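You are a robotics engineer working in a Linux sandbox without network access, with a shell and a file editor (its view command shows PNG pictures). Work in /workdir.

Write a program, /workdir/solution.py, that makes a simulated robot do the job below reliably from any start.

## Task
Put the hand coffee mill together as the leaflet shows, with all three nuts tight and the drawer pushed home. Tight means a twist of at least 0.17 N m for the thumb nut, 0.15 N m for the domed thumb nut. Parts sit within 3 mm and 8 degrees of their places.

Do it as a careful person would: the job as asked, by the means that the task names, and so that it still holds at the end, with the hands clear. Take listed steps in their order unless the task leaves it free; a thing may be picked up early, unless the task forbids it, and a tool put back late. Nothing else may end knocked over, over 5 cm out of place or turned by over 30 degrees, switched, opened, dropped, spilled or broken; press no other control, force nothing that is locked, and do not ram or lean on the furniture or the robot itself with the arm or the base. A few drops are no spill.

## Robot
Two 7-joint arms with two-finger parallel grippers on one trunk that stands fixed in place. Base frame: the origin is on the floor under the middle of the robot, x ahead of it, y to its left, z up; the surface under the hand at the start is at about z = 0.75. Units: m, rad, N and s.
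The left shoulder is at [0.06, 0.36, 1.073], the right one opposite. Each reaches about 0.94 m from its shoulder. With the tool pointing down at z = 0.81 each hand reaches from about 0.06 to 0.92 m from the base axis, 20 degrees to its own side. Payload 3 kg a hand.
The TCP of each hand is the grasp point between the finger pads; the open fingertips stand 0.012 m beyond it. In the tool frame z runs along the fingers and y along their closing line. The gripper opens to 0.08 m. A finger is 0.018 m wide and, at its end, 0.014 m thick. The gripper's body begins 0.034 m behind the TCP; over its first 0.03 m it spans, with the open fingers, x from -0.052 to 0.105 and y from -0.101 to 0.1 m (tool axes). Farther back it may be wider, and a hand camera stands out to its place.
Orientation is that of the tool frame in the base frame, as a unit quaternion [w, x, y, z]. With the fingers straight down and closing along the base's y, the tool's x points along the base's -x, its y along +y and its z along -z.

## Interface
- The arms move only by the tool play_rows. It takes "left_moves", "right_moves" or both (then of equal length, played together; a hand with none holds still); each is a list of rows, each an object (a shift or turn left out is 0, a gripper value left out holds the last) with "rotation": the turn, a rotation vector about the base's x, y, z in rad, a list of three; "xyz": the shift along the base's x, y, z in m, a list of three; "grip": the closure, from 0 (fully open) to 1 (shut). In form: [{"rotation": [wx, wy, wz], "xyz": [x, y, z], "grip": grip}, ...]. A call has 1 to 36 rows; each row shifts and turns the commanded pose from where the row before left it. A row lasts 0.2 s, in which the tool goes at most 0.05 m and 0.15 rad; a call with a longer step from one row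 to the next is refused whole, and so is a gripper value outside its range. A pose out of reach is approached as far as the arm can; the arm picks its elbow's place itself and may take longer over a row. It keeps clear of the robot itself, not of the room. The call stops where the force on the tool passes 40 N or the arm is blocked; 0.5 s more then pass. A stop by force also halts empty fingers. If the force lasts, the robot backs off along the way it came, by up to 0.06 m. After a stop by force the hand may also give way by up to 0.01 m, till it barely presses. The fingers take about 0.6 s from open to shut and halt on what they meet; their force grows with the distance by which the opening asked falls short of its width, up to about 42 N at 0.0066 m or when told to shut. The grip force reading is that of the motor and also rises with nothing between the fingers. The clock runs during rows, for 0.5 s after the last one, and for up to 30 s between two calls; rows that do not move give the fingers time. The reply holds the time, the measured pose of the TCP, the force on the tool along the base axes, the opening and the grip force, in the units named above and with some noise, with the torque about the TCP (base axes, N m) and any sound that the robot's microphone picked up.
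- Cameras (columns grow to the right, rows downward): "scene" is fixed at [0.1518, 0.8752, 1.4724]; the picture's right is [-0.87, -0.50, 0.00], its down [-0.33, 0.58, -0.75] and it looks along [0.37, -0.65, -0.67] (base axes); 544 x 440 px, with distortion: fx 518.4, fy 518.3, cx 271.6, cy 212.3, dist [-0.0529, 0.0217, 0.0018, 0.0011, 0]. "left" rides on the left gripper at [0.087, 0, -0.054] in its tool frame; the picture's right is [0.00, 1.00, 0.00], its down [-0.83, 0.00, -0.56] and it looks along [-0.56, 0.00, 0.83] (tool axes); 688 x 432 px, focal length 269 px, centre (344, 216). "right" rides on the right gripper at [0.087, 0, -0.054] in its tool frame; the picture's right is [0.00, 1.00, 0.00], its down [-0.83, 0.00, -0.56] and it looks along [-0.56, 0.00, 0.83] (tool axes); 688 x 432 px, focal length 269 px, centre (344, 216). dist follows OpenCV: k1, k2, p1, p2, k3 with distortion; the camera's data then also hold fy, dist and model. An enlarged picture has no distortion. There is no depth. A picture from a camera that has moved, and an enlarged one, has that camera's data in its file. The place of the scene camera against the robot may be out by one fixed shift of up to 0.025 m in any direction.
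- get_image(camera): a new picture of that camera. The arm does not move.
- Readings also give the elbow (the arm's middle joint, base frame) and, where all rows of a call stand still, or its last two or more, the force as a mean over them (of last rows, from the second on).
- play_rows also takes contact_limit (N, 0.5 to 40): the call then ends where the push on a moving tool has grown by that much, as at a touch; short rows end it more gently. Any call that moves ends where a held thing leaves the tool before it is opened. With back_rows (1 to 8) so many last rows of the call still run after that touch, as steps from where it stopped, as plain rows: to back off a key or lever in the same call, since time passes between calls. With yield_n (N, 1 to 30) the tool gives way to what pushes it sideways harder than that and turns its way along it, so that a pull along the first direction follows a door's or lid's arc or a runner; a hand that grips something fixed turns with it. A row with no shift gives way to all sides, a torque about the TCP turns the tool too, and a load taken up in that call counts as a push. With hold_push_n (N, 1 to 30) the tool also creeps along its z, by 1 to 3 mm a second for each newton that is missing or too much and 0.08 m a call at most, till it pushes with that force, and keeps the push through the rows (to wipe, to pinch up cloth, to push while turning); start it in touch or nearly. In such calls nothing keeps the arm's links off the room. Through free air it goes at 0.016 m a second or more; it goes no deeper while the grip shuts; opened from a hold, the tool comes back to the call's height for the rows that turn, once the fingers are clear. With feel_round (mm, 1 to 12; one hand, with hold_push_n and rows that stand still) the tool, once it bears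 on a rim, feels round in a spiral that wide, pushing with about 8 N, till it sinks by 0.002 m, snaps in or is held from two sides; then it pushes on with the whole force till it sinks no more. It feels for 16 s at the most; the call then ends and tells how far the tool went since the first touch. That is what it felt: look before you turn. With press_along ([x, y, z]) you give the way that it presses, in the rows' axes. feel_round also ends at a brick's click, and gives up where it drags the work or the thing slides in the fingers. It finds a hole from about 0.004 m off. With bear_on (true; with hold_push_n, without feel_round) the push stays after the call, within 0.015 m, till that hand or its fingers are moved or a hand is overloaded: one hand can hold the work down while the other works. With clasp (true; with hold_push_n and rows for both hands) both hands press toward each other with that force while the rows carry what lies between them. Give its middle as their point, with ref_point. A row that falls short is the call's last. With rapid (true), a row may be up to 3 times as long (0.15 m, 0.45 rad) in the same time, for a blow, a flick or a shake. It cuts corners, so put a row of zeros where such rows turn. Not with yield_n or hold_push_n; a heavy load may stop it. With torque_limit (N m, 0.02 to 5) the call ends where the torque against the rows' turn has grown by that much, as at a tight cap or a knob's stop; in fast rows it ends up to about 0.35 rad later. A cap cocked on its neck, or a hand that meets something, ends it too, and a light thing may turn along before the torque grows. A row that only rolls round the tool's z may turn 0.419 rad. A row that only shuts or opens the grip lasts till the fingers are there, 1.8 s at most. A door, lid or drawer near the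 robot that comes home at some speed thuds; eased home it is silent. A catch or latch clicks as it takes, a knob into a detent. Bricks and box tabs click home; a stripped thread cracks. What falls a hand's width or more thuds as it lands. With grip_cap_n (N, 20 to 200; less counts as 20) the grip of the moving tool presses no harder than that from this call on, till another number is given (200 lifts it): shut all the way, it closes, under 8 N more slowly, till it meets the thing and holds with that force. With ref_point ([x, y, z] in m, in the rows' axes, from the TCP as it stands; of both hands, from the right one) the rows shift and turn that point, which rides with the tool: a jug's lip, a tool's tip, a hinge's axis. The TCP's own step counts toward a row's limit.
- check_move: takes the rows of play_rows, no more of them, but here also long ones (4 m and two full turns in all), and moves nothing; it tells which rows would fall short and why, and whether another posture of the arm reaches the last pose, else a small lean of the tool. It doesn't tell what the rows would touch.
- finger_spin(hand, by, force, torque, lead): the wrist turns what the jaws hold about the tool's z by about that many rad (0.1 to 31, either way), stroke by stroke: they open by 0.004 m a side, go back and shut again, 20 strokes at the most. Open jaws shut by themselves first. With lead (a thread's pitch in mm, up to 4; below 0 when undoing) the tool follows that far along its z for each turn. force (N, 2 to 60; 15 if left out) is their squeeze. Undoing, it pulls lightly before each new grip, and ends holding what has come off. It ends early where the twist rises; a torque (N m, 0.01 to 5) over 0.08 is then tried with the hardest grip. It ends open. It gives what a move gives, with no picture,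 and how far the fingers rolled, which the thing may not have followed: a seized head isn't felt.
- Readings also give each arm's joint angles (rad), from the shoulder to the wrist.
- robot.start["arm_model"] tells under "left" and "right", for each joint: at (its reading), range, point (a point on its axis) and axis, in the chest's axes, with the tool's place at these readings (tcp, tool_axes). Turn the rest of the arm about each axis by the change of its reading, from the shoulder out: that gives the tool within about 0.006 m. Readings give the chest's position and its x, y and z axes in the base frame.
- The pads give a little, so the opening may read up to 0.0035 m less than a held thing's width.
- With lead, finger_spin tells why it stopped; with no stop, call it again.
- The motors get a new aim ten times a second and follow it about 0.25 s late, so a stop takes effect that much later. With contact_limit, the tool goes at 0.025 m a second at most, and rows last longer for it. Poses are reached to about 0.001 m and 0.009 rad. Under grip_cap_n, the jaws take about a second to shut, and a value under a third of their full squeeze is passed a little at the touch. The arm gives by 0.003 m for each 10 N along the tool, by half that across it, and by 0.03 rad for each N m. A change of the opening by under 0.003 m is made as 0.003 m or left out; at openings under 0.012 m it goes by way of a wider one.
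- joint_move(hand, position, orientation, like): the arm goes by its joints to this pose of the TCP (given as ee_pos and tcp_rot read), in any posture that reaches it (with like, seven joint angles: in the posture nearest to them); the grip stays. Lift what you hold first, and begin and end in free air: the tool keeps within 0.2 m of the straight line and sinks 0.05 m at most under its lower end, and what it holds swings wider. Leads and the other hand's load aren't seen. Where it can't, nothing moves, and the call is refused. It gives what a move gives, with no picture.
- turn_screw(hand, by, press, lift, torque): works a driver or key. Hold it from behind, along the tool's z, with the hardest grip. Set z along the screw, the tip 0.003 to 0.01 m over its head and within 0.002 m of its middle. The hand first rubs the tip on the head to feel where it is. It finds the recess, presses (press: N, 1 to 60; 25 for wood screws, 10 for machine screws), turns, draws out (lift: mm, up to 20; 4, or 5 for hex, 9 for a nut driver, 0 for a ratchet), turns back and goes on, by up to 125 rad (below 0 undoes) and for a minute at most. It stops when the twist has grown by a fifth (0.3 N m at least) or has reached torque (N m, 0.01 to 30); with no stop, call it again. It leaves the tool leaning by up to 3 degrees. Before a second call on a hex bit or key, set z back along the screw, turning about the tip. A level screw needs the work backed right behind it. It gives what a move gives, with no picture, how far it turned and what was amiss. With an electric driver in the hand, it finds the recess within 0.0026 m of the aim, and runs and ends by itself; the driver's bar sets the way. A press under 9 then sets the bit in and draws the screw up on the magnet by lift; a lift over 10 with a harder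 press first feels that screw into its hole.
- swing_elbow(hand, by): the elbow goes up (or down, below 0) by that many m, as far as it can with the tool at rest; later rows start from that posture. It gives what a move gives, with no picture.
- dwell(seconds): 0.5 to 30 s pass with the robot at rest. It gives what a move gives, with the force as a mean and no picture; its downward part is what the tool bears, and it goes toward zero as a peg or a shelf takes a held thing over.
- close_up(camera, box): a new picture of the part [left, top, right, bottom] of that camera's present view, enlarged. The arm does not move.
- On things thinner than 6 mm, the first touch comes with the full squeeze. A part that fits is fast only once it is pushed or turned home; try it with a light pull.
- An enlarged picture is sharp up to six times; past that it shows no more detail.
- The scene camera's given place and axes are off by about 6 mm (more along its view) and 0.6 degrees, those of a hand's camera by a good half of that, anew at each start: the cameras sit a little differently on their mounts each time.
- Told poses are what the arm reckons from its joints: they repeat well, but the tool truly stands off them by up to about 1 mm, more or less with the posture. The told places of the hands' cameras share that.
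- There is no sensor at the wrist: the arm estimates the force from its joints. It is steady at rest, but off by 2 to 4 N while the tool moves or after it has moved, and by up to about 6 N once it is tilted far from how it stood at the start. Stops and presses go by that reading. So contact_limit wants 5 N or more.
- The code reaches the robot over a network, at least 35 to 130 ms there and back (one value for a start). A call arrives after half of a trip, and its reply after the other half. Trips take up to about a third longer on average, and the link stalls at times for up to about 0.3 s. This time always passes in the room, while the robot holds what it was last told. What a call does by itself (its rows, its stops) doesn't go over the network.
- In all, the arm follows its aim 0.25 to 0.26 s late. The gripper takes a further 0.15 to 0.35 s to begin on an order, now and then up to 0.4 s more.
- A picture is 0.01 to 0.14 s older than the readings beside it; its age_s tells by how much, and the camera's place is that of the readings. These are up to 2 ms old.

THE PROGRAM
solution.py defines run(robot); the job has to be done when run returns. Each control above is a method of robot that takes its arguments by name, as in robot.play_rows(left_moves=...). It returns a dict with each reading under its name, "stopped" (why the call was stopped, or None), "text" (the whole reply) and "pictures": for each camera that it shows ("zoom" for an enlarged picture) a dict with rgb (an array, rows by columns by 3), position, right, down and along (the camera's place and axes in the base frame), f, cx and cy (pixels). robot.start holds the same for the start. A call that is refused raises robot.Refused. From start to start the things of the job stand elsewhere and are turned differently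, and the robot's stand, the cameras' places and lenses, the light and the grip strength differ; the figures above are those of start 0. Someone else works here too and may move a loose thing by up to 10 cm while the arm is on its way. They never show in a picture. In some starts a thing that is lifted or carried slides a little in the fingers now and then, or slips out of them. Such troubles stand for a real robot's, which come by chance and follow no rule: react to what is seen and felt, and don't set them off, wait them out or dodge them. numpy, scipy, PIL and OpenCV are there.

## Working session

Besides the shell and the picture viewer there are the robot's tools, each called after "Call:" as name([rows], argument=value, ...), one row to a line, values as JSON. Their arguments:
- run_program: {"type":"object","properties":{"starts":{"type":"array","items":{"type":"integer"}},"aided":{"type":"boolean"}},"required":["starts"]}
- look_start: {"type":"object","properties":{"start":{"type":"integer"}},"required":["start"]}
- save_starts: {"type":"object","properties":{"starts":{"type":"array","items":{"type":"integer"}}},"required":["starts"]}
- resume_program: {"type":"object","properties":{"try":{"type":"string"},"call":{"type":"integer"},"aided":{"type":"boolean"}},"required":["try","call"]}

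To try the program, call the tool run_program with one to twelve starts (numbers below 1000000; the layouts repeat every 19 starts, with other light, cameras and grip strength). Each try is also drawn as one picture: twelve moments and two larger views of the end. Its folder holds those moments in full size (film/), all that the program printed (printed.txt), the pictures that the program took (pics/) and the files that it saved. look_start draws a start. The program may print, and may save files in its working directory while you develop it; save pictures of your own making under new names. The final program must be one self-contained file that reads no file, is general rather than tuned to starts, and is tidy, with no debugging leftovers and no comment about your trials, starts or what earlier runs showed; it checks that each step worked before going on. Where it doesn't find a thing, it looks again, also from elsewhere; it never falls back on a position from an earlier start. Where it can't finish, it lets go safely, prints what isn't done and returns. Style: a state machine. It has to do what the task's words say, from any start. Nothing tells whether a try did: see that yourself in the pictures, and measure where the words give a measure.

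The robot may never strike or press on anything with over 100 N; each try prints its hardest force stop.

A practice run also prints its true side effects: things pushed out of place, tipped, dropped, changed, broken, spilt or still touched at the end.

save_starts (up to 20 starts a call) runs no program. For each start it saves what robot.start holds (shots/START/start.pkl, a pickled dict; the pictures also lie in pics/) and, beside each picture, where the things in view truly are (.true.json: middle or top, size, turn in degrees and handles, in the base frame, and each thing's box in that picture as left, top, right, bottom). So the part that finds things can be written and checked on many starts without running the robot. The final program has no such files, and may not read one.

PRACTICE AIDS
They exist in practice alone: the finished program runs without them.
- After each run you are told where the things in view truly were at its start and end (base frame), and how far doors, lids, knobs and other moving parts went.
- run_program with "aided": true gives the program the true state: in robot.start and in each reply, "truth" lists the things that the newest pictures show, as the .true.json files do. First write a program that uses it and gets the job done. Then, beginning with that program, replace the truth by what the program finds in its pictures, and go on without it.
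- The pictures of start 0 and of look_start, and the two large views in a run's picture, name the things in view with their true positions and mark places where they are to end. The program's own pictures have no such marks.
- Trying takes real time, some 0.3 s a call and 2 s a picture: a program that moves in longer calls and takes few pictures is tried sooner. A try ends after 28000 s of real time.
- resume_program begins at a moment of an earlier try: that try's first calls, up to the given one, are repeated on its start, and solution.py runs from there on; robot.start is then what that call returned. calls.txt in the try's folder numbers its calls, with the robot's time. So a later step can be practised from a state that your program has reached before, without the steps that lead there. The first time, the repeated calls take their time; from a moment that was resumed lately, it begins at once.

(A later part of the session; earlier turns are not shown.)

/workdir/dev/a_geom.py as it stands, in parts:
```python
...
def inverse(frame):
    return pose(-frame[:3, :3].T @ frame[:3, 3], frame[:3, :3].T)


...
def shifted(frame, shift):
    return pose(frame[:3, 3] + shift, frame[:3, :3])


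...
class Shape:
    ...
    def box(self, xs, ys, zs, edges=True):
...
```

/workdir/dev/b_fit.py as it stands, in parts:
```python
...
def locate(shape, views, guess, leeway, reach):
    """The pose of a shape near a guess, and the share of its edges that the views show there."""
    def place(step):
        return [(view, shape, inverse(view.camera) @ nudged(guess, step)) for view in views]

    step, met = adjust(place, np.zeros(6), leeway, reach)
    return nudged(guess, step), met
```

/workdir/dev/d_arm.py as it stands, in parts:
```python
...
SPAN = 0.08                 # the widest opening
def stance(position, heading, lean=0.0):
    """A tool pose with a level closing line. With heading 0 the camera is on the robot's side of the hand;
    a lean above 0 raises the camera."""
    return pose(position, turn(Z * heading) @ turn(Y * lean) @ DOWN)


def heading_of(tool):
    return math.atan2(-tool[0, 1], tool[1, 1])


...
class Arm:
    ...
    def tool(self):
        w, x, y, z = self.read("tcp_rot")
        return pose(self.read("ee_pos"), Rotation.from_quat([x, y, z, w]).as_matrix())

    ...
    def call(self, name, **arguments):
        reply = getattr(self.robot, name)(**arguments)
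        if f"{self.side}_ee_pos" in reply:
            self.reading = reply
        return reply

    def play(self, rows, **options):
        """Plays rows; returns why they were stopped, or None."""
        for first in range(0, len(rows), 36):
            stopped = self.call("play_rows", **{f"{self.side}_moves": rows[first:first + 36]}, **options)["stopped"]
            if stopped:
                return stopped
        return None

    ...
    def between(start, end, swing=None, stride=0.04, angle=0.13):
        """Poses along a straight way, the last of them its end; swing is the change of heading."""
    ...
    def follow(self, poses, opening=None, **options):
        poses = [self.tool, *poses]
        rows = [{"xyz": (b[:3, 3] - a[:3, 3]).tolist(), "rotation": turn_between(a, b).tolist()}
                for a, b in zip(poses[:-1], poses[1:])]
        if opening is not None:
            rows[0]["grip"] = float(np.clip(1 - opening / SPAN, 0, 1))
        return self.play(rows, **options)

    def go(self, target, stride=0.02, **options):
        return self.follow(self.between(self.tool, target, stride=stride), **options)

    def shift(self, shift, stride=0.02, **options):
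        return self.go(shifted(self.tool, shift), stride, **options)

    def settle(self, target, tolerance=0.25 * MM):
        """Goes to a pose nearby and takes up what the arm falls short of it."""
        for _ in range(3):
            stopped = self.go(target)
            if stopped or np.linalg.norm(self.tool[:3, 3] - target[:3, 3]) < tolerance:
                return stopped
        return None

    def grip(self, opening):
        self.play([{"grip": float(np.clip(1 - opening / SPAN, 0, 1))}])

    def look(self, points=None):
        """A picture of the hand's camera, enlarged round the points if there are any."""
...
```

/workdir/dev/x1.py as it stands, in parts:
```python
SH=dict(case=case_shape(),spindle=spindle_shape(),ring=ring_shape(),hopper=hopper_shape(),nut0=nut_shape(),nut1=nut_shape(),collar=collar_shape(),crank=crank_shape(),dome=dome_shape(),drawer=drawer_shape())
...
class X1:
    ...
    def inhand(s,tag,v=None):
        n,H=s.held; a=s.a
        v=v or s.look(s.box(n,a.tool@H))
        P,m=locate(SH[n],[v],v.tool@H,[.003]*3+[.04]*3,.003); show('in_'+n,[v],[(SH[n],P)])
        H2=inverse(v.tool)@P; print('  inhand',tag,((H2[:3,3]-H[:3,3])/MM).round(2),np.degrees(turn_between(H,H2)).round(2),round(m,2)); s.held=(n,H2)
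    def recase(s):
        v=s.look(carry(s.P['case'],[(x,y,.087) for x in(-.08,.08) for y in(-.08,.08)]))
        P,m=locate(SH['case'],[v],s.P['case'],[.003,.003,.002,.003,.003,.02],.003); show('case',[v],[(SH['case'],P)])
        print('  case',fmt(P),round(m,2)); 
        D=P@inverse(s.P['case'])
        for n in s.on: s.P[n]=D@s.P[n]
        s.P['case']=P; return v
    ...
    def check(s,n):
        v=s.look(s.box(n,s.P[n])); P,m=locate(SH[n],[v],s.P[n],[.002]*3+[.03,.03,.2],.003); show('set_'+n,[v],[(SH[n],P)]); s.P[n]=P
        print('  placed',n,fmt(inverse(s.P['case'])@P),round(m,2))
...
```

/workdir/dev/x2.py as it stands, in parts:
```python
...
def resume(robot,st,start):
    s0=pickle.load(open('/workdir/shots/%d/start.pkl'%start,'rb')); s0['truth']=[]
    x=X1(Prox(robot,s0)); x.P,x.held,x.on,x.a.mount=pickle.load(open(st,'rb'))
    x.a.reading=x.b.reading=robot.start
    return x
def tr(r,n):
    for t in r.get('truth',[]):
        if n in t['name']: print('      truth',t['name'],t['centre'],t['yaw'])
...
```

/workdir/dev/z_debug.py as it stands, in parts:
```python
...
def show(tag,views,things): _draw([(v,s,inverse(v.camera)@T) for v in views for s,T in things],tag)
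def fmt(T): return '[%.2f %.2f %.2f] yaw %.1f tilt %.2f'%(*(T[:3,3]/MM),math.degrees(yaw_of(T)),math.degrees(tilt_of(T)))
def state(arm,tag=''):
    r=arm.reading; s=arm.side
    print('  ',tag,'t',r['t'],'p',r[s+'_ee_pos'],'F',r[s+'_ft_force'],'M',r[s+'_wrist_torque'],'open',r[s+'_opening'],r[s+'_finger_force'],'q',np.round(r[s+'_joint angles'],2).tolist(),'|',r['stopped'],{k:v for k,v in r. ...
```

View /workdir/runs/006_start0/film.png

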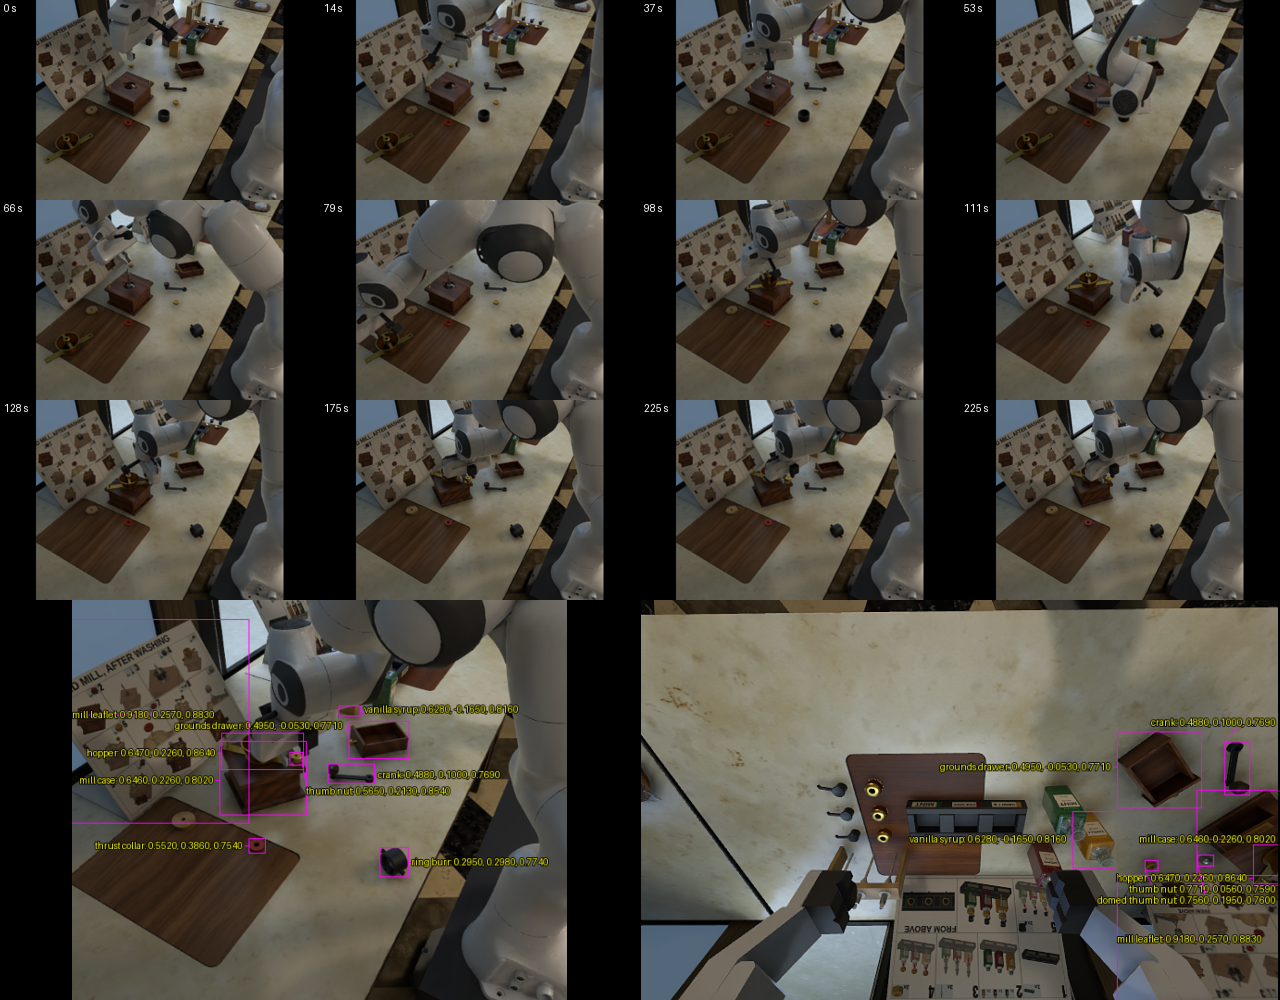

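```bash
cd /workdir; cat > dev/x3.py <<'EOF'
import time
def run(robot):
    x=resume(robot,'/workdir/runs/005_start0/st.pk',0); a=x.a
    a.go(shifted(a.tool,-Z*.012),stride=.002,contact_limit=6); state(a,'down')
    x.inhand('down')
    r=a.call('finger_spin',hand='left',by=0.3,force=15,lead=1.0); state(a,'spin')
    x.P['nut0']=a.tool@x.held[1]; x.held=None; x.on.append('nut0')
    p=a.tool[:3,3].copy()
    a.shift(Z*.07)
    a.follow(a.between(a.tool,stance(p+Z*.07,0.75+0.9),2.65+1.0)); state(a,'turned')
    x.recase(); x.check('nut0')
    def centre():
        v=x.look(x.box('nut0',x.P['nut0'])); P,m=locate(SH['nut0'],[v],x.P['nut0'],[.002]*3+[.001,.001,0],.003); show('nut',[v],[(SH['nut0'],P)]); x.P['nut0']=P
        print('   nut',fmt(inverse(x.P['case'])@P),round(m,2))
        return stance(P[:3,3]+Z*.021+a.tool[:3,3]-v.tool[:3,3],1.65)
    a.settle(centre()); state(a,'at nut')
    g0=1-.033/SPAN
    for k in range(10):
        a.settle(centre())
        if (inverse(x.P['case'])@x.P['nut0'])[2,3]<.0915: break
        rows=([{'grip':1-.022/SPAN}]+[{'rotation':[0,0,-.36]}]*5+[{'grip':g0}]+[{'rotation':[0,0,.36]}]*5)*3
        t0=time.time(); st=a.play(rows,torque_limit=.15); state(a,'strokes'); print('    real',time.time()-t0)
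        tr(a.call('get_image',camera='scene'),'mill case')
        if st: a.grip(.033)
    x.recase()
    pickle.dump((x.P,x.held,x.on,a.mount),open('st.pk','wb'))
    for k in range(8):
        a.settle(centre())
        r=a.call('finger_spin',hand='left',by=1.2,force=15,lead=1.0,torque=.25); state(a,'spin'); print(r['text'].split('chest axes')[1])
        tr(a.call('get_image',camera='scene'),'thumb nut')
        if r['stopped'] or r['fingers rolled']<1.1: break
EOF
cat dev/a_geom.py dev/b_fit.py dev/c_parts.py dev/d_arm.py dev/z_debug.py dev/x1.py dev/x2.py dev/x3.py > solution.py
```

```text
(no output)
```

Call:
resume_program(try="005_start0", call=96, aided=true)

```text
start 0: the program ran to its end; ended at 278 s after 82 calls; force stops 0; side effects: none; picture: runs/007_start0/film.png
truly, at the start (base frame, m): mill case middle [0.622, 0.269, 0.802], turned -2.0 degrees; burr spindle middle [0.753, 0.283, 0.808], turned -66.0 degrees; ring burr middle [0.444, 0.287, 0.765], turned -62.0 degrees; hopper middle [0.667, 0.592, 0.777], turned 71.0 degrees; thrust collar middle [0.552, 0.386, 0.754], turned -53.0 degrees; crank middle [0.488, 0.1, 0.769], turned 25.0 degrees; grounds drawer middle [0.495, -0.053, 0.771], turned 137.0 degrees; thumb nut middle [0.44, 0.187, 0.759], turned -108.0 degrees; thumb nut middle [0.771, 0.056, 0.759], turned 58.0 degrees; domed thumb nut middle [0.756, 0.195, 0.76], turned 28.0 degrees; vanilla syrup middle [0.628, -0.165, 0.816], turned -84.0 degrees; mint syrup middle [0.558, -0.24, 0.816], turned -87.0 degrees; cherry syrup middle [0.718, -0.245, 0.816], turned -98.0 degrees
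truly, at the end (base frame, m): mill case middle [0.623, 0.267, 0.802], turned -2.0 degrees; burr spindle middle [0.623, 0.266, 0.862], turned -104.0 degrees; ring burr middle [0.295, 0.298, 0.774], turned 155.0 degrees; hopper middle [0.624, 0.267, 0.864], turned 43.0 degrees; thrust collar middle [0.552, 0.386, 0.754], turned -53.0 degrees; crank middle [0.488, 0.1, 0.769], turned 25.0 degrees; grounds drawer middle [0.495, -0.053, 0.771], turned 137.0 degrees; thumb nut middle [0.564, 0.211, 0.85], turned 150.0 degrees; thumb nut middle [0.771, 0.056, 0.759], turned 58.0 degrees; domed thumb nut middle [0.756, 0.195, 0.76], turned 28.0 degrees; mill leaflet middle [0.918, 0.257, 0.883], turned -90.0 degrees; vanilla syrup middle [0.628, -0.165, 0.816], turned -84.0 degrees
 case [0.624, 0.267, 0.802] -2.0
   nut [-58.87 -59.21 93.46] yaw 147.7 tilt 0.25 0.82
   strokes t 225.7 p [0.5634, 0.2108, 0.8638] F [-0.4, 1.1, 0.9] M [-0.05, -0.02, -0.01] open 0.0242 20.4 q [-0.0, 0.29, 0.28, 2.31, -0.14, 0.56, 2.02] | stopped in row 2 (left hand): the torque grew by the amount asked; the commanded pose is now the measured one {'stopped in row 2 (left hand)': 'the torque grew by the amount asked; the commanded pose is now the measured one'}
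    real 3.152858018875122
      truth mill case [0.624, 0.267, 0.802] -2.0
   nut [-58.87 -59.46 93.49] yaw 147.7 tilt 0.26 0.82
   strokes t 238.6 p [0.5635, 0.2099, 0.8642] F [-2.0, -0.1, 1.2] M [0.0, -0.27, -0.01] open 0.0242 8.5 q [0.04, 0.28, 0.24, 2.31, -0.13, 0.55, 2.04] | stopped in row 25 (left hand): the torque grew by the amount asked; the commanded pose is now the measured one {'stopped in row 25 (left hand)': 'the torque grew by the amount asked; the commanded pose is now the measured one'}
    real 15.082037448883057
      truth mill case [0.624, 0.267, 0.802] -2.0
   nut [-58.80 -59.61 92.68] yaw 147.7 tilt 0.26 0.83
   strokes t 254.4 p [0.5636, 0.2104, 0.8644] F [-1.0, -0.1, 1.0] M [-0.05, -0.08, -0.23] open 0.0328 0.1 q [0.08, 0.28, 0.2, 2.31, -0.1, 0.56, 2.02] | None {}
    real 21.379623889923096
      truth mill case [0.623, 0.267, 0.802] -2.0
   nut [-59.06 -59.80 91.80] yaw 147.7 tilt 0.26 0.83
   strokes t 258.7 p [0.5638, 0.2105, 0.863] F [-1.3, 0.3, 1.9] M [-0.05, -0.14, 0.05] open 0.0238 19.1 q [-0.05, 0.3, 0.33, 2.31, -0.18, 0.56, 1.35] | stopped in row 5 (left hand): the torque grew by the amount asked; the commanded pose is now the measured one {'stopped in row 5 (left hand)': 'the torque grew by the amount asked; the commanded pose is now the measured one'}
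    real 4.06513524055481
      truth mill case [0.624, 0.267, 0.802] -2.0
  case [624.33 266.16 749.99] yaw -2.0 tilt 0.14 0.77
   nut [-58.24 -58.70 91.84] yaw 147.7 tilt 0.27 0.83
   spin t 277.8 p [0.563, 0.2094, 0.8628] F [-0.6, 0.8, 0.7] M [-0.06, -0.04, 0.17] open 0.0378 0.1 q [0.04, 0.29, 0.25, 2.31, -0.13, 0.56, 1.67] | the twist at the wrist rose to the torque asked for {'fingers rolled': 0.192, 'strokes': 2}
: [[1.0, 0.0, 0.0], [0.0, 1.0, 0.0], [0.0, 0.0, 1.0]]
fingers rolled: 0.192
strokes: 2
stopped: the twist at the wrist rose to the torque asked for
      truth thumb nut [0.564, 0.211, 0.85] 150.0
      truth thumb nut [0.771, 0.056, 0.759] 58.0
      truth domed thumb nut [0.756, 0.195, 0.76] 28.0
```

```bash
cd /workdir; cat runs/007_start0/printed.txt | cut -c1-330
```

```text
   down t 122.6 p [0.5638, 0.212, 0.866] F [0.6, 0.5, 3.2] M [0.12, 0.09, 0.08] open 0.0235 41.9 q [-0.34, 0.33, 0.6, 2.3, -0.32, 0.59, -1.1] | stopped in row 4 (left hand): the force on the tool changed by as much as was asked; the commanded pose now lies on the row's line, as far along as the tool got {'stopped in row 4 (left 
  inhand down [ 0.13  0.   -0.01] [-0.05  0.57 -0.  ] 0.86
   spin t 127.8 p [0.564, 0.2119, 0.866] F [-0.1, -0.8, 1.1] M [-0.05, 0.03, -0.12] open 0.0378 0.2 q [-0.39, 0.35, 0.65, 2.3, -0.35, 0.6, -1.38] | None {'fingers rolled': 0.297, 'strokes': 1}
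   turned t 135.7 p [0.5638, 0.2114, 0.9359] F [0.1, 0.1, 0.0] M [0.02, 0.08, 0.03] open 0.0378 0.1 q [-0.08, 0.14, 0.37, 2.29, -0.07, 0.73, 1.99] | None {}
  case [624.62 267.73 749.76] yaw -1.9 tilt 0.06 0.75
  placed nut0 [-58.18 -58.14 97.60] yaw 147.7 tilt 0.23 0.8
   nut [-58.15 -58.13 97.52] yaw 147.7 tilt 0.23 0.8
   at nut t 139.5 p [0.5638, 0.2113, 0.8697] F [0.7, 0.7, 1.8] M [0.04, 0.15, 0.07] open 0.0378 0.1 q [-0.09, 0.28, 0.36, 2.31, -0.19, 0.57, 2.07] | None {}
   nut [-58.26 -58.43 97.66] yaw 147.7 tilt 0.23 0.82
   strokes t 153.3 p [0.5643, 0.2114, 0.8686] F [-0.6, 1.2, 3.5] M [-0.17, 0.02, 0.04] open 0.033 0.0 q [-0.05, 0.28, 0.32, 2.31, -0.16, 0.56, 2.05] | None {}
    real 15.041566610336304
      truth mill case [0.624, 0.268, 0.802] -2.0
   nut [-57.95 -58.76 96.85] yaw 147.7 tilt 0.24 0.82
   strokes t 167.5 p [0.5634, 0.2107, 0.8676] F [1.0, 0.3, 1.8] M [-0.02, 0.18, 0.02] open 0.0328 0.1 q [-0.05, 0.28, 0.33, 2.31, -0.17, 0.56, 2.07] | None {}
    real 16.41204023361206
      truth mill case [0.624, 0.268, 0.802] -2.0
   nut [-58.45 -59.08 95.93] yaw 147.7 tilt 0.24 0.83
   strokes t 182.6 p [0.564, 0.2109, 0.8671] F [-0.6, 1.0, 0.5] M [0.0, 0.03, 0.09] open 0.0332 0.0 q [-0.05, 0.29, 0.33, 2.31, -0.18, 0.57, 2.07] | None {}
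    real 19.30140733718872
      truth mill case [0.624, 0.268, 0.802] -2.0
   nut [-57.69 -59.10 95.10] yaw 147.7 tilt 0.25 0.81
   strokes t 196.8 p [0.5637, 0.2106, 0.8668] F [1.2, 0.5, 1.9] M [-0.03, 0.22, 0.18] open 0.0332 0.0 q [-0.34, 0.33, 0.61, 2.3, -0.35, 0.59, 0.38] | stopped in row 31 (left hand): the torque grew by the amount asked; the commanded pose is now the measured one {'stopped in row 31 (left hand)': 'the torque grew by the amount aske
    real 17.32351589202881
      truth mill case [0.624, 0.268, 0.802] -2.0
   nut [-58.24 -58.78 94.69] yaw 147.7 tilt 0.24 0.82
   strokes t 213.2 p [0.5633, 0.2112, 0.8654] F [-0.2, 0.5, 2.2] M [-0.09, 0.18, -0.07] open 0.0328 0.1 q [-0.01, 0.28, 0.28, 2.31, -0.16, 0.56, 2.05] | None {}
    real 16.85022521018982
      truth mill case [0.624, 0.267, 0.802] -2.0
   nut [-58.64 -59.27 93.42] yaw 147.7 tilt 0.25 0.83
   strokes t 218.4 p [0.5638, 0.2109, 0.8646] F [0.3, -0.3, 0.6] M [0.22, 0.26, 0.02] open 0.0242 20.2 q [-0.19, 0.31, 0.46, 2.31, -0.24, 0.57, 1.12] | stopped in row 5 (left hand): the torque grew by the amount asked; the commanded pose is now the measured one {'stopped in row 5 (left hand)': 'the torque grew by the amount aske
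    real 5.232481241226196
      truth mill case [0.624, 0.267, 0.802] -2.0
   nut [-58.87 -59.21 93.46] yaw 147.7 tilt 0.25 0.82
   strokes t 225.7 p [0.5634, 0.2108, 0.8638] F [-0.4, 1.1, 0.9] M [-0.05, -0.02, -0.01] open 0.0242 20.4 q [-0.0, 0.29, 0.28, 2.31, -0.14, 0.56, 2.02] | stopped in row 2 (left hand): the torque grew by the amount asked; the commanded pose is now the measured one {'stopped in row 2 (left hand)': 'the torque grew by the amount as
    real 3.152858018875122
      truth mill case [0.624, 0.267, 0.802] -2.0
   nut [-58.87 -59.46 93.49] yaw 147.7 tilt 0.26 0.82
   strokes t 238.6 p [0.5635, 0.2099, 0.8642] F [-2.0, -0.1, 1.2] M [0.0, -0.27, -0.01] open 0.0242 8.5 q [0.04, 0.28, 0.24, 2.31, -0.13, 0.55, 2.04] | stopped in row 25 (left hand): the torque grew by the amount asked; the commanded pose is now the measured one {'stopped in row 25 (left hand)': 'the torque grew by the amount as
    real 15.082037448883057
      truth mill case [0.624, 0.267, 0.802] -2.0
   nut [-58.80 -59.61 92.68] yaw 147.7 tilt 0.26 0.83
   strokes t 254.4 p [0.5636, 0.2104, 0.8644] F [-1.0, -0.1, 1.0] M [-0.05, -0.08, -0.23] open 0.0328 0.1 q [0.08, 0.28, 0.2, 2.31, -0.1, 0.56, 2.02] | None {}
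    real 21.379623889923096
      truth mill case [0.623, 0.267, 0.802] -2.0
   nut [-59.06 -59.80 91.80] yaw 147.7 tilt 0.26 0.83
   strokes t 258.7 p [0.5638, 0.2105, 0.863] F [-1.3, 0.3, 1.9] M [-0.05, -0.14, 0.05] open 0.0238 19.1 q [-0.05, 0.3, 0.33, 2.31, -0.18, 0.56, 1.35] | stopped in row 5 (left hand): the torque grew by the amount asked; the commanded pose is now the measured one {'stopped in row 5 (left hand)': 'the torque grew by the amount aske
    real 4.06513524055481
      truth mill case [0.624, 0.267, 0.802] -2.0
  case [624.33 266.16 749.99] yaw -2.0 tilt 0.14 0.77
   nut [-58.24 -58.70 91.84] yaw 147.7 tilt 0.27 0.83
   spin t 277.8 p [0.563, 0.2094, 0.8628] F [-0.6, 0.8, 0.7] M [-0.06, -0.04, 0.17] open 0.0378 0.1 q [0.04, 0.29, 0.25, 2.31, -0.13, 0.56, 1.67] | the twist at the wrist rose to the torque asked for {'fingers rolled': 0.192, 'strokes': 2}
: [[1.0, 0.0, 0.0], [0.0, 1.0, 0.0], [0.0, 0.0, 1.0]]
fingers rolled: 0.192
strokes: 2
stopped: the twist at the wrist rose to the torque asked for
      truth thumb nut [0.564, 0.211, 0.85] 150.0
      truth thumb nut [0.771, 0.056, 0.759] 58.0
      truth domed thumb nut [0.756, 0.195, 0.76] 28.0
```

```bash
cd /workdir; tail -3 runs/007_start0/calls.txt; cat > dev/x3.py <<'EOF'
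import time
def ty(r): return [(t['name'][:5],t['yaw'],t['centre']) for t in r['truth'] if t['name']=='mill case' or (t['name']=='thumb nut' and t['centre'][2]>.8)]
def run(robot):
    x=resume(robot,'/workdir/runs/007_start0/st.pk',0); a=x.a
    a.call('dwell',seconds=.5); state(a,'start'); print(ty(a.call('get_image',camera='left')))
    a.grip(0); state(a,'shut')
    def step(d):
        h0=heading_of(a.tool)
        a.play([{'rotation':[0,0,d]},{},{},{}]); r=a.reading
        print('%.3f got %.3f Mz %.2f M %s F %s open %.4f'%(d,heading_of(a.tool)-h0,r['left_wrist_torque'][2],r['left_wrist_torque'][:2],r['left_mean force'],a.opening),[k for k in r if 'sound' in k or 'heard' in k],r['stopped'],end=' ')
    for k in range(6): step(.05); print(ty(a.call('get_image',camera='left')) if k%2 else '')
    for k in range(24): step(-.03); print(ty(a.call('get_image',camera='left')) if k%2 else '')
    print(a.reading['text'])
EOF
cat dev/a_geom.py dev/b_fit.py dev/c_parts.py dev/d_arm.py dev/z_debug.py dev/x1.py dev/x2.py dev/x3.py > solution.py
```

```text
176 264.4 s play_rows
177 277.8 s finger_spin
178 277.9 s get_image
```

Call:
resume_program(try="007_start0", call=177, aided=true)

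```text
start 0: the program ran to its end; ended at 326 s after 48 calls; force stops 0; side effects: mill nut is still touched; picture: runs/008_start0/film.png
truly, at the start (base frame, m): mill case middle [0.622, 0.269, 0.802], turned -2.0 degrees; burr spindle middle [0.753, 0.283, 0.808], turned -66.0 degrees; ring burr middle [0.444, 0.287, 0.765], turned -62.0 degrees; hopper middle [0.667, 0.592, 0.777], turned 71.0 degrees; thrust collar middle [0.552, 0.386, 0.754], turned -53.0 degrees; crank middle [0.488, 0.1, 0.769], turned 25.0 degrees; grounds drawer middle [0.495, -0.053, 0.771], turned 137.0 degrees; thumb nut middle [0.44, 0.187, 0.759], turned -108.0 degrees; thumb nut middle [0.771, 0.056, 0.759], turned 58.0 degrees; domed thumb nut middle [0.756, 0.195, 0.76], turned 28.0 degrees; vanilla syrup middle [0.628, -0.165, 0.816], turned -84.0 degrees; mint syrup middle [0.558, -0.24, 0.816], turned -87.0 degrees; cherry syrup middle [0.718, -0.245, 0.816], turned -98.0 degrees
truly, at the end (base frame, m): mill case middle [0.623, 0.266, 0.802], turned -2.0 degrees; burr spindle middle [0.623, 0.266, 0.862], turned -104.0 degrees; ring burr middle [0.295, 0.298, 0.774], turned 155.0 degrees; hopper middle [0.624, 0.266, 0.864], turned 43.0 degrees; thrust collar middle [0.552, 0.386, 0.754], turned -53.0 degrees; crank middle [0.488, 0.1, 0.769], turned 25.0 degrees; grounds drawer middle [0.495, -0.053, 0.771], turned 137.0 degrees; thumb nut middle [0.563, 0.211, 0.85], turned 138.0 degrees; thumb nut middle [0.771, 0.056, 0.759], turned 58.0 degrees; domed thumb nut middle [0.756, 0.195, 0.76], turned 28.0 degrees; mill leaflet middle [0.918, 0.257, 0.883], turned -90.0 degrees; vanilla syrup middle [0.628, -0.165, 0.816], turned -84.0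 degrees
11 M [-0.13, -0.03] F [-5.42, 1.49, 0.92] open 0.0235 [] None [('mill ', -2.0, [0.623, 0.267, 0.802]), ('thumb', 147.0, [0.563, 0.211, 0.85])]
-0.030 got -0.032 Mz 0.23 M [-0.2, -0.12] F [-6.24, 1.29, 0.65] open 0.0235 [] None 
-0.030 got -0.024 Mz 0.12 M [-0.16, -0.02] F [-6.61, 1.66, 1.17] open 0.0235 [] None [('mill ', -2.0, [0.623, 0.267, 0.802]), ('thumb', 145.0, [0.563, 0.211, 0.85])]
-0.030 got -0.031 Mz -0.09 M [-0.31, -0.42] F [-3.91, 2.44, 0.95] open 0.0235 [] None 
-0.030 got -0.029 Mz 0.19 M [-0.33, -0.23] F [-3.65, 3.59, 0.66] open 0.0235 [] None [('mill ', -2.0, [0.623, 0.267, 0.802]), ('thumb', 142.0, [0.563, 0.211, 0.85])]
-0.030 got -0.031 Mz 0.33 M [0.32, 0.24] F [-4.59, 0.32, 2.56] open 0.0235 [] None 
-0.030 got -0.028 Mz 0.23 M [0.06, -0.23] F [-5.81, 1.26, 2.89] open 0.0235 [] None [('mill ', -2.0, [0.623, 0.267, 0.802]), ('thumb', 140.0, [0.563, 0.211, 0.85])]
-0.030 got -0.031 Mz 0.25 M [0.3, 0.28] F [-3.59, 1.84, 2.43] open 0.0235 [] None 
-0.030 got -0.036 Mz 0.17 M [0.08, 0.15] F [-3.23, 0.57, 1.51] open 0.0238 [] None [('mill ', -2.0, [0.623, 0.267, 0.802]), ('thumb', 139.0, [0.563, 0.211, 0.85])]
-0.030 got -0.032 Mz 0.12 M [-0.28, 0.0] F [-2.81, 3.04, 1.11] open 0.0238 [] None 
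-0.030 got -0.029 Mz 0.53 M [0.07, 0.34] F [-4.14, 2.55, 2.38] open 0.0240 [] None [('mill ', -2.0, [0.623, 0.267, 0.802]), ('thumb', 139.0, [0.563, 0.211, 0.85])]
-0.030 got -0.030 Mz 0.13 M [-0.16, -0.12] F [0.54, 1.43, 2.24] open 0.0240 [] None 
-0.030 got -0.029 Mz 0.20 M [-0.23, -0.14] F [0.7, 0.51, 2.99] open 0.0240 [] None [('mill ', -2.0, [0.623, 0.266, 0.802]), ('thumb', 138.0, [0.563, 0.211, 0.85])]
t: 325.8
left_ee_pos: [0.5625, 0.2096, 0.8624]
left_tcp_rot: [0.002, -0.423, 0.906, 0.001]
left_ft_force: [0.9, 0.2, 2.6]
left_mean force: [0.7, 0.51, 2.99]
left_wrist_torque: [-0.23, -0.14, 0.2]
left_opening: 0.024
left_finger_force: 41.4
left_joint angles: [-0.012, 0.291, 0.291, 2.313, -0.164, 0.553, 1.283]
left_elbow: [0.2269, 0.3379, 1.3529]
right_ee_pos: [0.3493, -0.4497, 1.1493]
right_tcp_rot: [0.0, 0.0, 1.0, 0.0]
right_ft_force: [-1.2, 1.4, -0.1]
right_mean force: [-1.27, 1.36, -0.06]
right_wrist_torque: [-0.02, -0.22, 0.18]
right_opening: 0.0801
right_finger_force: 0.1
right_joint angles: [0.145, -0.885, -0.328, 2.581, -0.255, 1.424, -0.03]
right_elbow: [-0.1289, -0.414, 1.333]
left joints allow a turn about the tool's z of: [5.411, -0.873]
chest position: [0.0, 0.0001, 1.073]
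chest axes: [[1.0, 0.0, 0.0], [0.0, 1.0, 0.0], [0.0, 0.0, 1.0]]
```

```bash
cd /workdir; cat runs/008_start0/printed.txt | cut -c1-260
```

```text
   start t 278.9 p [0.563, 0.2094, 0.8624] F [-0.6, 0.9, 0.7] M [-0.07, -0.04, 0.17] open 0.0378 0.1 q [0.04, 0.29, 0.25, 2.31, -0.13, 0.56, 1.67] | None {}
[('mill ', -2.0, [0.623, 0.267, 0.802]), ('thumb', 150.0, [0.564, 0.211, 0.85])]
   shut t 280.3 p [0.5629, 0.2094, 0.8624] F [0.9, 0.0, 0.7] M [-0.11, -0.26, 0.17] open 0.0235 42.3 q [0.04, 0.29, 0.25, 2.31, -0.13, 0.56, 1.67] | None {}
0.050 got 0.044 Mz 0.08 M [0.03, -0.22] F [-0.56, 0.52, 1.91] open 0.0235 [] None 
0.050 got 0.050 Mz 0.12 M [-0.01, -0.32] F [-1.01, 0.24, 2.67] open 0.0235 [] None [('mill ', -2.0, [0.623, 0.267, 0.802]), ('thumb', 155.0, [0.564, 0.211, 0.85])]
0.050 got 0.050 Mz -0.05 M [-0.07, -0.18] F [-0.23, 0.87, 1.57] open 0.0235 [] None 
0.050 got 0.054 Mz 0.04 M [0.2, 0.04] F [0.58, 0.31, 0.38] open 0.0235 [] None [('mill ', -2.0, [0.623, 0.267, 0.802]), ('thumb', 161.0, [0.563, 0.211, 0.85])]
0.050 got 0.047 Mz -0.01 M [0.06, -0.05] F [0.19, -0.19, 0.77] open 0.0235 [] None 
0.050 got 0.052 Mz 0.01 M [0.15, 0.25] F [0.3, 0.04, 3.18] open 0.0235 [] None [('mill ', -2.0, [0.623, 0.267, 0.802]), ('thumb', 166.0, [0.563, 0.211, 0.85])]
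-0.030 got -0.024 Mz -0.05 M [0.01, -0.08] F [0.26, 1.02, 1.62] open 0.0235 [] None 
-0.030 got -0.031 Mz -0.02 M [0.18, -0.26] F [-1.13, 0.78, 2.32] open 0.0235 [] None [('mill ', -2.0, [0.623, 0.267, 0.802]), ('thumb', 163.0, [0.563, 0.211, 0.85])]
-0.030 got -0.028 Mz -0.11 M [0.26, -0.35] F [-0.6, -0.1, 2.38] open 0.0235 [] None 
-0.030 got -0.033 Mz 0.02 M [0.22, 0.22] F [-0.9, 0.48, 3.93] open 0.0235 [] None [('mill ', -2.0, [0.623, 0.267, 0.802]), ('thumb', 160.0, [0.563, 0.211, 0.85])]
-0.030 got -0.031 Mz 0.25 M [-0.08, -0.06] F [-2.89, 2.83, 3.03] open 0.0235 [] None 
-0.030 got -0.021 Mz 0.23 M [0.07, 0.28] F [-1.89, 3.71, 2.22] open 0.0235 [] None [('mill ', -2.0, [0.623, 0.267, 0.802]), ('thumb', 157.0, [0.563, 0.211, 0.85])]
-0.030 got -0.031 Mz 0.23 M [0.13, 0.26] F [-1.6, 3.05, 2.25] open 0.0235 [] None 
-0.030 got -0.034 Mz 0.25 M [0.02, 0.14] F [-0.75, 0.98, 2.98] open 0.0235 [] None [('mill ', -2.0, [0.623, 0.267, 0.802]), ('thumb', 153.0, [0.563, 0.211, 0.85])]
-0.030 got -0.028 Mz 0.26 M [-0.23, -0.12] F [-3.53, 3.35, 2.86] open 0.0235 [] None 
-0.030 got -0.027 Mz 0.16 M [-0.07, -0.31] F [-4.35, 3.38, 1.37] open 0.0235 [] None [('mill ', -2.0, [0.623, 0.267, 0.802]), ('thumb', 150.0, [0.563, 0.211, 0.85])]
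-0.030 got -0.033 Mz 0.42 M [-0.02, -0.15] F [-5.73, 3.3, 1.04] open 0.0235 [] None 
-0.030 got -0.032 Mz 0.11 M [-0.13, -0.03] F [-5.42, 1.49, 0.92] open 0.0235 [] None [('mill ', -2.0, [0.623, 0.267, 0.802]), ('thumb', 147.0, [0.563, 0.211, 0.85])]
-0.030 got -0.032 Mz 0.23 M [-0.2, -0.12] F [-6.24, 1.29, 0.65] open 0.0235 [] None 
-0.030 got -0.024 Mz 0.12 M [-0.16, -0.02] F [-6.61, 1.66, 1.17] open 0.0235 [] None [('mill ', -2.0, [0.623, 0.267, 0.802]), ('thumb', 145.0, [0.563, 0.211, 0.85])]
-0.030 got -0.031 Mz -0.09 M [-0.31, -0.42] F [-3.91, 2.44, 0.95] open 0.0235 [] None 
-0.030 got -0.029 Mz 0.19 M [-0.33, -0.23] F [-3.65, 3.59, 0.66] open 0.0235 [] None [('mill ', -2.0, [0.623, 0.267, 0.802]), ('thumb', 142.0, [0.563, 0.211, 0.85])]
-0.030 got -0.031 Mz 0.33 M [0.32, 0.24] F [-4.59, 0.32, 2.56] open 0.0235 [] None 
-0.030 got -0.028 Mz 0.23 M [0.06, -0.23] F [-5.81, 1.26, 2.89] open 0.0235 [] None [('mill ', -2.0, [0.623, 0.267, 0.802]), ('thumb', 140.0, [0.563, 0.211, 0.85])]
-0.030 got -0.031 Mz 0.25 M [0.3, 0.28] F [-3.59, 1.84, 2.43] open 0.0235 [] None 
-0.030 got -0.036 Mz 0.17 M [0.08, 0.15] F [-3.23, 0.57, 1.51] open 0.0238 [] None [('mill ', -2.0, [0.623, 0.267, 0.802]), ('thumb', 139.0, [0.563, 0.211, 0.85])]
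-0.030 got -0.032 Mz 0.12 M [-0.28, 0.0] F [-2.81, 3.04, 1.11] open 0.0238 [] None 
-0.030 got -0.029 Mz 0.53 M [0.07, 0.34] F [-4.14, 2.55, 2.38] open 0.0240 [] None [('mill ', -2.0, [0.623, 0.267, 0.802]), ('thumb', 139.0, [0.563, 0.211, 0.85])]
-0.030 got -0.030 Mz 0.13 M [-0.16, -0.12] F [0.54, 1.43, 2.24] open 0.0240 [] None 
-0.030 got -0.029 Mz 0.20 M [-0.23, -0.14] F [0.7, 0.51, 2.99] open 0.0240 [] None [('mill ', -2.0, [0.623, 0.266, 0.802]), ('thumb', 138.0, [0.563, 0.211, 0.85])]
t: 325.8
left_ee_pos: [0.5625, 0.2096, 0.8624]
left_tcp_rot: [0.002, -0.423, 0.906, 0.001]
left_ft_force: [0.9, 0.2, 2.6]
left_mean force: [0.7, 0.51, 2.99]
left_wrist_torque: [-0.23, -0.14, 0.2]
left_opening: 0.024
left_finger_force: 41.4
left_joint angles: [-0.012, 0.291, 0.291, 2.313, -0.164, 0.553, 1.283]
left_elbow: [0.2269, 0.3379, 1.3529]
right_ee_pos: [0.3493, -0.4497, 1.1493]
right_tcp_rot: [0.0, 0.0, 1.0, 0.0]
right_ft_force: [-1.2, 1.4, -0.1]
right_mean force: [-1.27, 1.36, -0.06]
right_wrist_torque: [-0.02, -0.22, 0.18]
right_opening: 0.0801
right_finger_force: 0.1
right_joint angles: [0.145, -0.885, -0.328, 2.581, -0.255, 1.424, -0.03]
right_elbow: [-0.1289, -0.414, 1.333]
left joints allow a turn about the tool's z of: [5.411, -0.873]
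chest position: [0.0, 0.0001, 1.073]
chest axes: [[1.0, 0.0, 0.0], [0.0, 1.0, 0.0], [0.0, 0.0, 1.0]]
```

```bash
cd /workdir; cat > dev/x3.py <<'EOF'
import time
def ty(r): return [(t['yaw']) for t in r['truth'] if t['name']=='mill case' or (t['name']=='thumb nut' and t['centre'][2]>.8)]
def run(robot):
    x=resume(robot,'/workdir/runs/007_start0/st.pk',0); a=x.a
    def steps(tag,d,n):
        h0=heading_of(a.tool); M=[];L=[];O=[]
        for k in range(n):
            a.play([{'rotation':[0,0,d]}]); r=a.reading
            M.append(r['left_wrist_torque'][2]); L.append(round(1000*(heading_of(a.tool)-h0-d*(k+1)))); O.append(round(a.opening*1000,1))
        print(tag,'Mz',M,'mean %.3f'%np.mean(M),'\n   lag',L,'\n   open',O,'F',r['left_ft_force'],ty(a.call('get_image',camera='left')))
    a.call('dwell',seconds=.5)
    steps('free -',-.04,15); steps('free +',.04,15)
    a.grip(0)
    for k in range(4): steps('grip -',-.04,8)
    a.grip(.033); a.play([{'rotation':[0,0,.32]}]*4)
    for k in range(3):
        r=a.call('finger_spin',hand='left',by=1.0,force=60,torque=.3*(k+1)); state(a,'spin'); print(ty(a.call('get_image',camera='left')))
        a.go(stance(a.tool[:3,3],1.5))
    a.go(stance(a.tool[:3,3],.3))
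    a.grip(0)
    for k in range(3): steps('grip +',.04,6)
    a.grip(.033)
EOF
cat dev/a_geom.py dev/b_fit.py dev/c_parts.py dev/d_arm.py dev/z_debug.py dev/x1.py dev/x2.py dev/x3.py > solution.py
```

```text
(no output)
```

Call:
resume_program(try="007_start0", call=177, aided=true)

```text
start 0: the program ran to its end; ended at 391 s after 105 calls; force stops 0; side effects: none; picture: runs/009_start0/film.png
truly, at the start (base frame, m): mill case middle [0.622, 0.269, 0.802], turned -2.0 degrees; burr spindle middle [0.753, 0.283, 0.808], turned -66.0 degrees; ring burr middle [0.444, 0.287, 0.765], turned -62.0 degrees; hopper middle [0.667, 0.592, 0.777], turned 71.0 degrees; thrust collar middle [0.552, 0.386, 0.754], turned -53.0 degrees; crank middle [0.488, 0.1, 0.769], turned 25.0 degrees; grounds drawer middle [0.495, -0.053, 0.771], turned 137.0 degrees; thumb nut middle [0.44, 0.187, 0.759], turned -108.0 degrees; thumb nut middle [0.771, 0.056, 0.759], turned 58.0 degrees; domed thumb nut middle [0.756, 0.195, 0.76], turned 28.0 degrees; vanilla syrup middle [0.628, -0.165, 0.816], turned -84.0 degrees; mint syrup middle [0.558, -0.24, 0.816], turned -87.0 degrees; cherry syrup middle [0.718, -0.245, 0.816], turned -98.0 degrees
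truly, at the end (base frame, m): mill case middle [0.623, 0.267, 0.802], turned -2.0 degrees; burr spindle middle [0.623, 0.266, 0.862], turned -105.0 degrees; ring burr middle [0.295, 0.298, 0.774], turned 155.0 degrees; hopper middle [0.623, 0.266, 0.864], turned 43.0 degrees; thrust collar middle [0.552, 0.386, 0.754], turned -53.0 degrees; crank middle [0.488, 0.1, 0.769], turned 25.0 degrees; grounds drawer middle [0.495, -0.053, 0.771], turned 137.0 degrees; thumb nut middle [0.563, 0.211, 0.85], turned 159.0 degrees; thumb nut middle [0.771, 0.056, 0.759], turned 58.0 degrees; domed thumb nut middle [0.756, 0.195, 0.76], turned 28.0 degrees; mill leaflet middle [0.918, 0.257, 0.883], turned -90.0 degrees; vanilla syrup middle [0.628, -0.165, 0.816], turned -84.0 degrees
] mean 0.003 
   lag [0, 1, 2, -3, -3, 2, 1, 0, 2, 2, 0, 0, 1, 0, 4] 
   open [37.8, 37.8, 37.8, 37.8, 37.8, 37.8, 37.8, 37.8, 37.8, 37.8, 37.8, 37.8, 37.8, 37.8, 37.8] F [-2.1, 0.1, 1.9] [-2.0, 150.0]
free + Mz [-0.06, 0.02, -0.11, -0.01, -0.06, -0.07, 0.12, 0.03, 0.16, 0.02, 0.09, -0.04, -0.18, 0.18, 0.1] mean 0.013 
   lag [-3, -5, -6, -4, -5, -4, -6, -7, -2, -7, -6, -9, -8, -9, -2] 
   open [37.8, 37.8, 37.8, 37.8, 37.8, 37.8, 37.8, 37.8, 37.8, 37.8, 37.8, 37.8, 37.8, 37.8, 37.8] F [-0.9, 1.1, 0.8] [-2.0, 150.0]
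grip - Mz [0.3, 0.22, 0.18, 0.47, 0.54, 0.56, 0.38, 0.39] mean 0.380 
   lag [8, 7, 8, 7, 11, 12, 11, 7] 
   open [23.5, 23.5, 23.5, 23.5, 23.5, 23.5, 23.5, 23.8] F [-3.2, 2.4, 0.0] [-2.0, 139.0]
grip - Mz [0.18, 0.34, 0.2, 0.23, 0.11, 0.19, 0.13, 0.19] mean 0.196 
   lag [2, -2, 5, -2, -1, 0, -4, -9] 
   open [24.0, 24.0, 24.0, 24.0, 24.0, 24.0, 23.8, 23.5] F [-6.0, 2.0, 0.4] [-2.0, 139.0]
grip - Mz [0.04, 0.21, 0.5, 0.39, 0.28, 0.28, 0.26, 0.29] mean 0.281 
   lag [5, 11, 11, 16, 13, 14, 9, 10] 
   open [23.5, 23.5, 23.5, 23.5, 23.5, 23.8, 24.0, 24.0] F [-2.0, 3.6, 1.1] [-2.0, 137.0]
grip - Mz [0.2, 0.26, 0.17, 0.03, 0.2, 0.09, 0.06, 0.06] mean 0.134 
   lag [-2, -3, -1, -3, -9, -9, -2, 0] 
   open [24.0, 24.0, 24.0, 24.0, 23.8, 23.5, 23.5, 23.5] F [-0.5, -0.9, 1.4] [-2.0, 136.0]
   spin t 349.8 p [0.5634, 0.2103, 0.8619] F [-0.7, 0.5, 0.8] M [-0.07, -0.04, 0.06] open 0.0374 0.2 q [0.03, 0.29, 0.25, 2.31, -0.14, 0.55, 1.42] | the twist at the wrist rose to the torque asked for {'fingers rolled': 0.035, 'strokes': 2}
[-2.0, 136.0]
   spin t 359.1 p [0.5633, 0.2103, 0.8617] F [-0.3, 0.0, 1.4] M [0.09, 0.09, 0.08] open 0.0374 0.1 q [0.1, 0.29, 0.18, 2.31, -0.1, 0.55, 0.86] | None {'fingers rolled': 0.995, 'strokes': 1}
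[-2.0, 135.0]
   spin t 367.9 p [0.5631, 0.2104, 0.862] F [-0.4, -0.3, 2.3] M [0.31, 0.05, 0.04] open 0.0374 0.1 q [0.16, 0.28, 0.12, 2.31, -0.06, 0.55, 0.83] | None {'fingers rolled': 0.995, 'strokes': 1}
[-2.0, 135.0]
grip + Mz [-0.2, -0.15, -0.15, 0.04, -0.07, -0.3] mean -0.138 
   lag [-9, -5, -8, -5, -8, -9] 
   open [24.0, 23.8, 23.5, 23.5, 23.5, 23.5] F [-1.1, 0.5, 1.3] [-2.0, 135.0]
grip + Mz [-0.4, -0.32, -0.16, -0.38, -0.36, -0.18] mean -0.300 
   lag [-9, -5, -7, -9, -4, -6] 
   open [23.5, 23.5, 23.5, 23.5, 23.5, 23.5] F [1.3, 1.9, 2.3] [-2.0, 145.0]
grip + Mz [-0.21, -0.19, -0.16, -0.13, -0.16, -0.07] mean -0.153 
   lag [2, 10, 5, 5, 3, 7] 
   open [23.5, 23.5, 23.5, 23.5, 23.5, 23.5] F [1.1, 1.5, 0.5] [-2.0, 159.0]
```

```bash
cd /workdir; cat runs/009_start0/printed.txt | cut -c1-300
```

```text
free - Mz [-0.21, 0.0, -0.01, 0.03, 0.11, -0.11, 0.0, -0.04, 0.01, 0.05, -0.08, 0.07, -0.02, 0.1, 0.15] mean 0.003 
   lag [0, 1, 2, -3, -3, 2, 1, 0, 2, 2, 0, 0, 1, 0, 4] 
   open [37.8, 37.8, 37.8, 37.8, 37.8, 37.8, 37.8, 37.8, 37.8, 37.8, 37.8, 37.8, 37.8, 37.8, 37.8] F [-2.1, 0.1, 1.9] [-2.0, 150.0]
free + Mz [-0.06, 0.02, -0.11, -0.01, -0.06, -0.07, 0.12, 0.03, 0.16, 0.02, 0.09, -0.04, -0.18, 0.18, 0.1] mean 0.013 
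   lag [-3, -5, -6, -4, -5, -4, -6, -7, -2, -7, -6, -9, -8, -9, -2] 
   open [37.8, 37.8, 37.8, 37.8, 37.8, 37.8, 37.8, 37.8, 37.8, 37.8, 37.8, 37.8, 37.8, 37.8, 37.8] F [-0.9, 1.1, 0.8] [-2.0, 150.0]
grip - Mz [0.3, 0.22, 0.18, 0.47, 0.54, 0.56, 0.38, 0.39] mean 0.380 
   lag [8, 7, 8, 7, 11, 12, 11, 7] 
   open [23.5, 23.5, 23.5, 23.5, 23.5, 23.5, 23.5, 23.8] F [-3.2, 2.4, 0.0] [-2.0, 139.0]
grip - Mz [0.18, 0.34, 0.2, 0.23, 0.11, 0.19, 0.13, 0.19] mean 0.196 
   lag [2, -2, 5, -2, -1, 0, -4, -9] 
   open [24.0, 24.0, 24.0, 24.0, 24.0, 24.0, 23.8, 23.5] F [-6.0, 2.0, 0.4] [-2.0, 139.0]
grip - Mz [0.04, 0.21, 0.5, 0.39, 0.28, 0.28, 0.26, 0.29] mean 0.281 
   lag [5, 11, 11, 16, 13, 14, 9, 10] 
   open [23.5, 23.5, 23.5, 23.5, 23.5, 23.8, 24.0, 24.0] F [-2.0, 3.6, 1.1] [-2.0, 137.0]
grip - Mz [0.2, 0.26, 0.17, 0.03, 0.2, 0.09, 0.06, 0.06] mean 0.134 
   lag [-2, -3, -1, -3, -9, -9, -2, 0] 
   open [24.0, 24.0, 24.0, 24.0, 23.8, 23.5, 23.5, 23.5] F [-0.5, -0.9, 1.4] [-2.0, 136.0]
   spin t 349.8 p [0.5634, 0.2103, 0.8619] F [-0.7, 0.5, 0.8] M [-0.07, -0.04, 0.06] open 0.0374 0.2 q [0.03, 0.29, 0.25, 2.31, -0.14, 0.55, 1.42] | the twist at the wrist rose to the torque asked for {'fingers rolled': 0.035, 'strokes': 2}
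[-2.0, 136.0]
   spin t 359.1 p [0.5633, 0.2103, 0.8617] F [-0.3, 0.0, 1.4] M [0.09, 0.09, 0.08] open 0.0374 0.1 q [0.1, 0.29, 0.18, 2.31, -0.1, 0.55, 0.86] | None {'fingers rolled': 0.995, 'strokes': 1}
[-2.0, 135.0]
   spin t 367.9 p [0.5631, 0.2104, 0.862] F [-0.4, -0.3, 2.3] M [0.31, 0.05, 0.04] open 0.0374 0.1 q [0.16, 0.28, 0.12, 2.31, -0.06, 0.55, 0.83] | None {'fingers rolled': 0.995, 'strokes': 1}
[-2.0, 135.0]
grip + Mz [-0.2, -0.15, -0.15, 0.04, -0.07, -0.3] mean -0.138 
   lag [-9, -5, -8, -5, -8, -9] 
   open [24.0, 23.8, 23.5, 23.5, 23.5, 23.5] F [-1.1, 0.5, 1.3] [-2.0, 135.0]
grip + Mz [-0.4, -0.32, -0.16, -0.38, -0.36, -0.18] mean -0.300 
   lag [-9, -5, -7, -9, -4, -6] 
   open [23.5, 23.5, 23.5, 23.5, 23.5, 23.5] F [1.3, 1.9, 2.3] [-2.0, 145.0]
grip + Mz [-0.21, -0.19, -0.16, -0.13, -0.16, -0.07] mean -0.153 
   lag [2, 10, 5, 5, 3, 7] 
   open [23.5, 23.5, 23.5, 23.5, 23.5, 23.5] F [1.1, 1.5, 0.5] [-2.0, 159.0]
```

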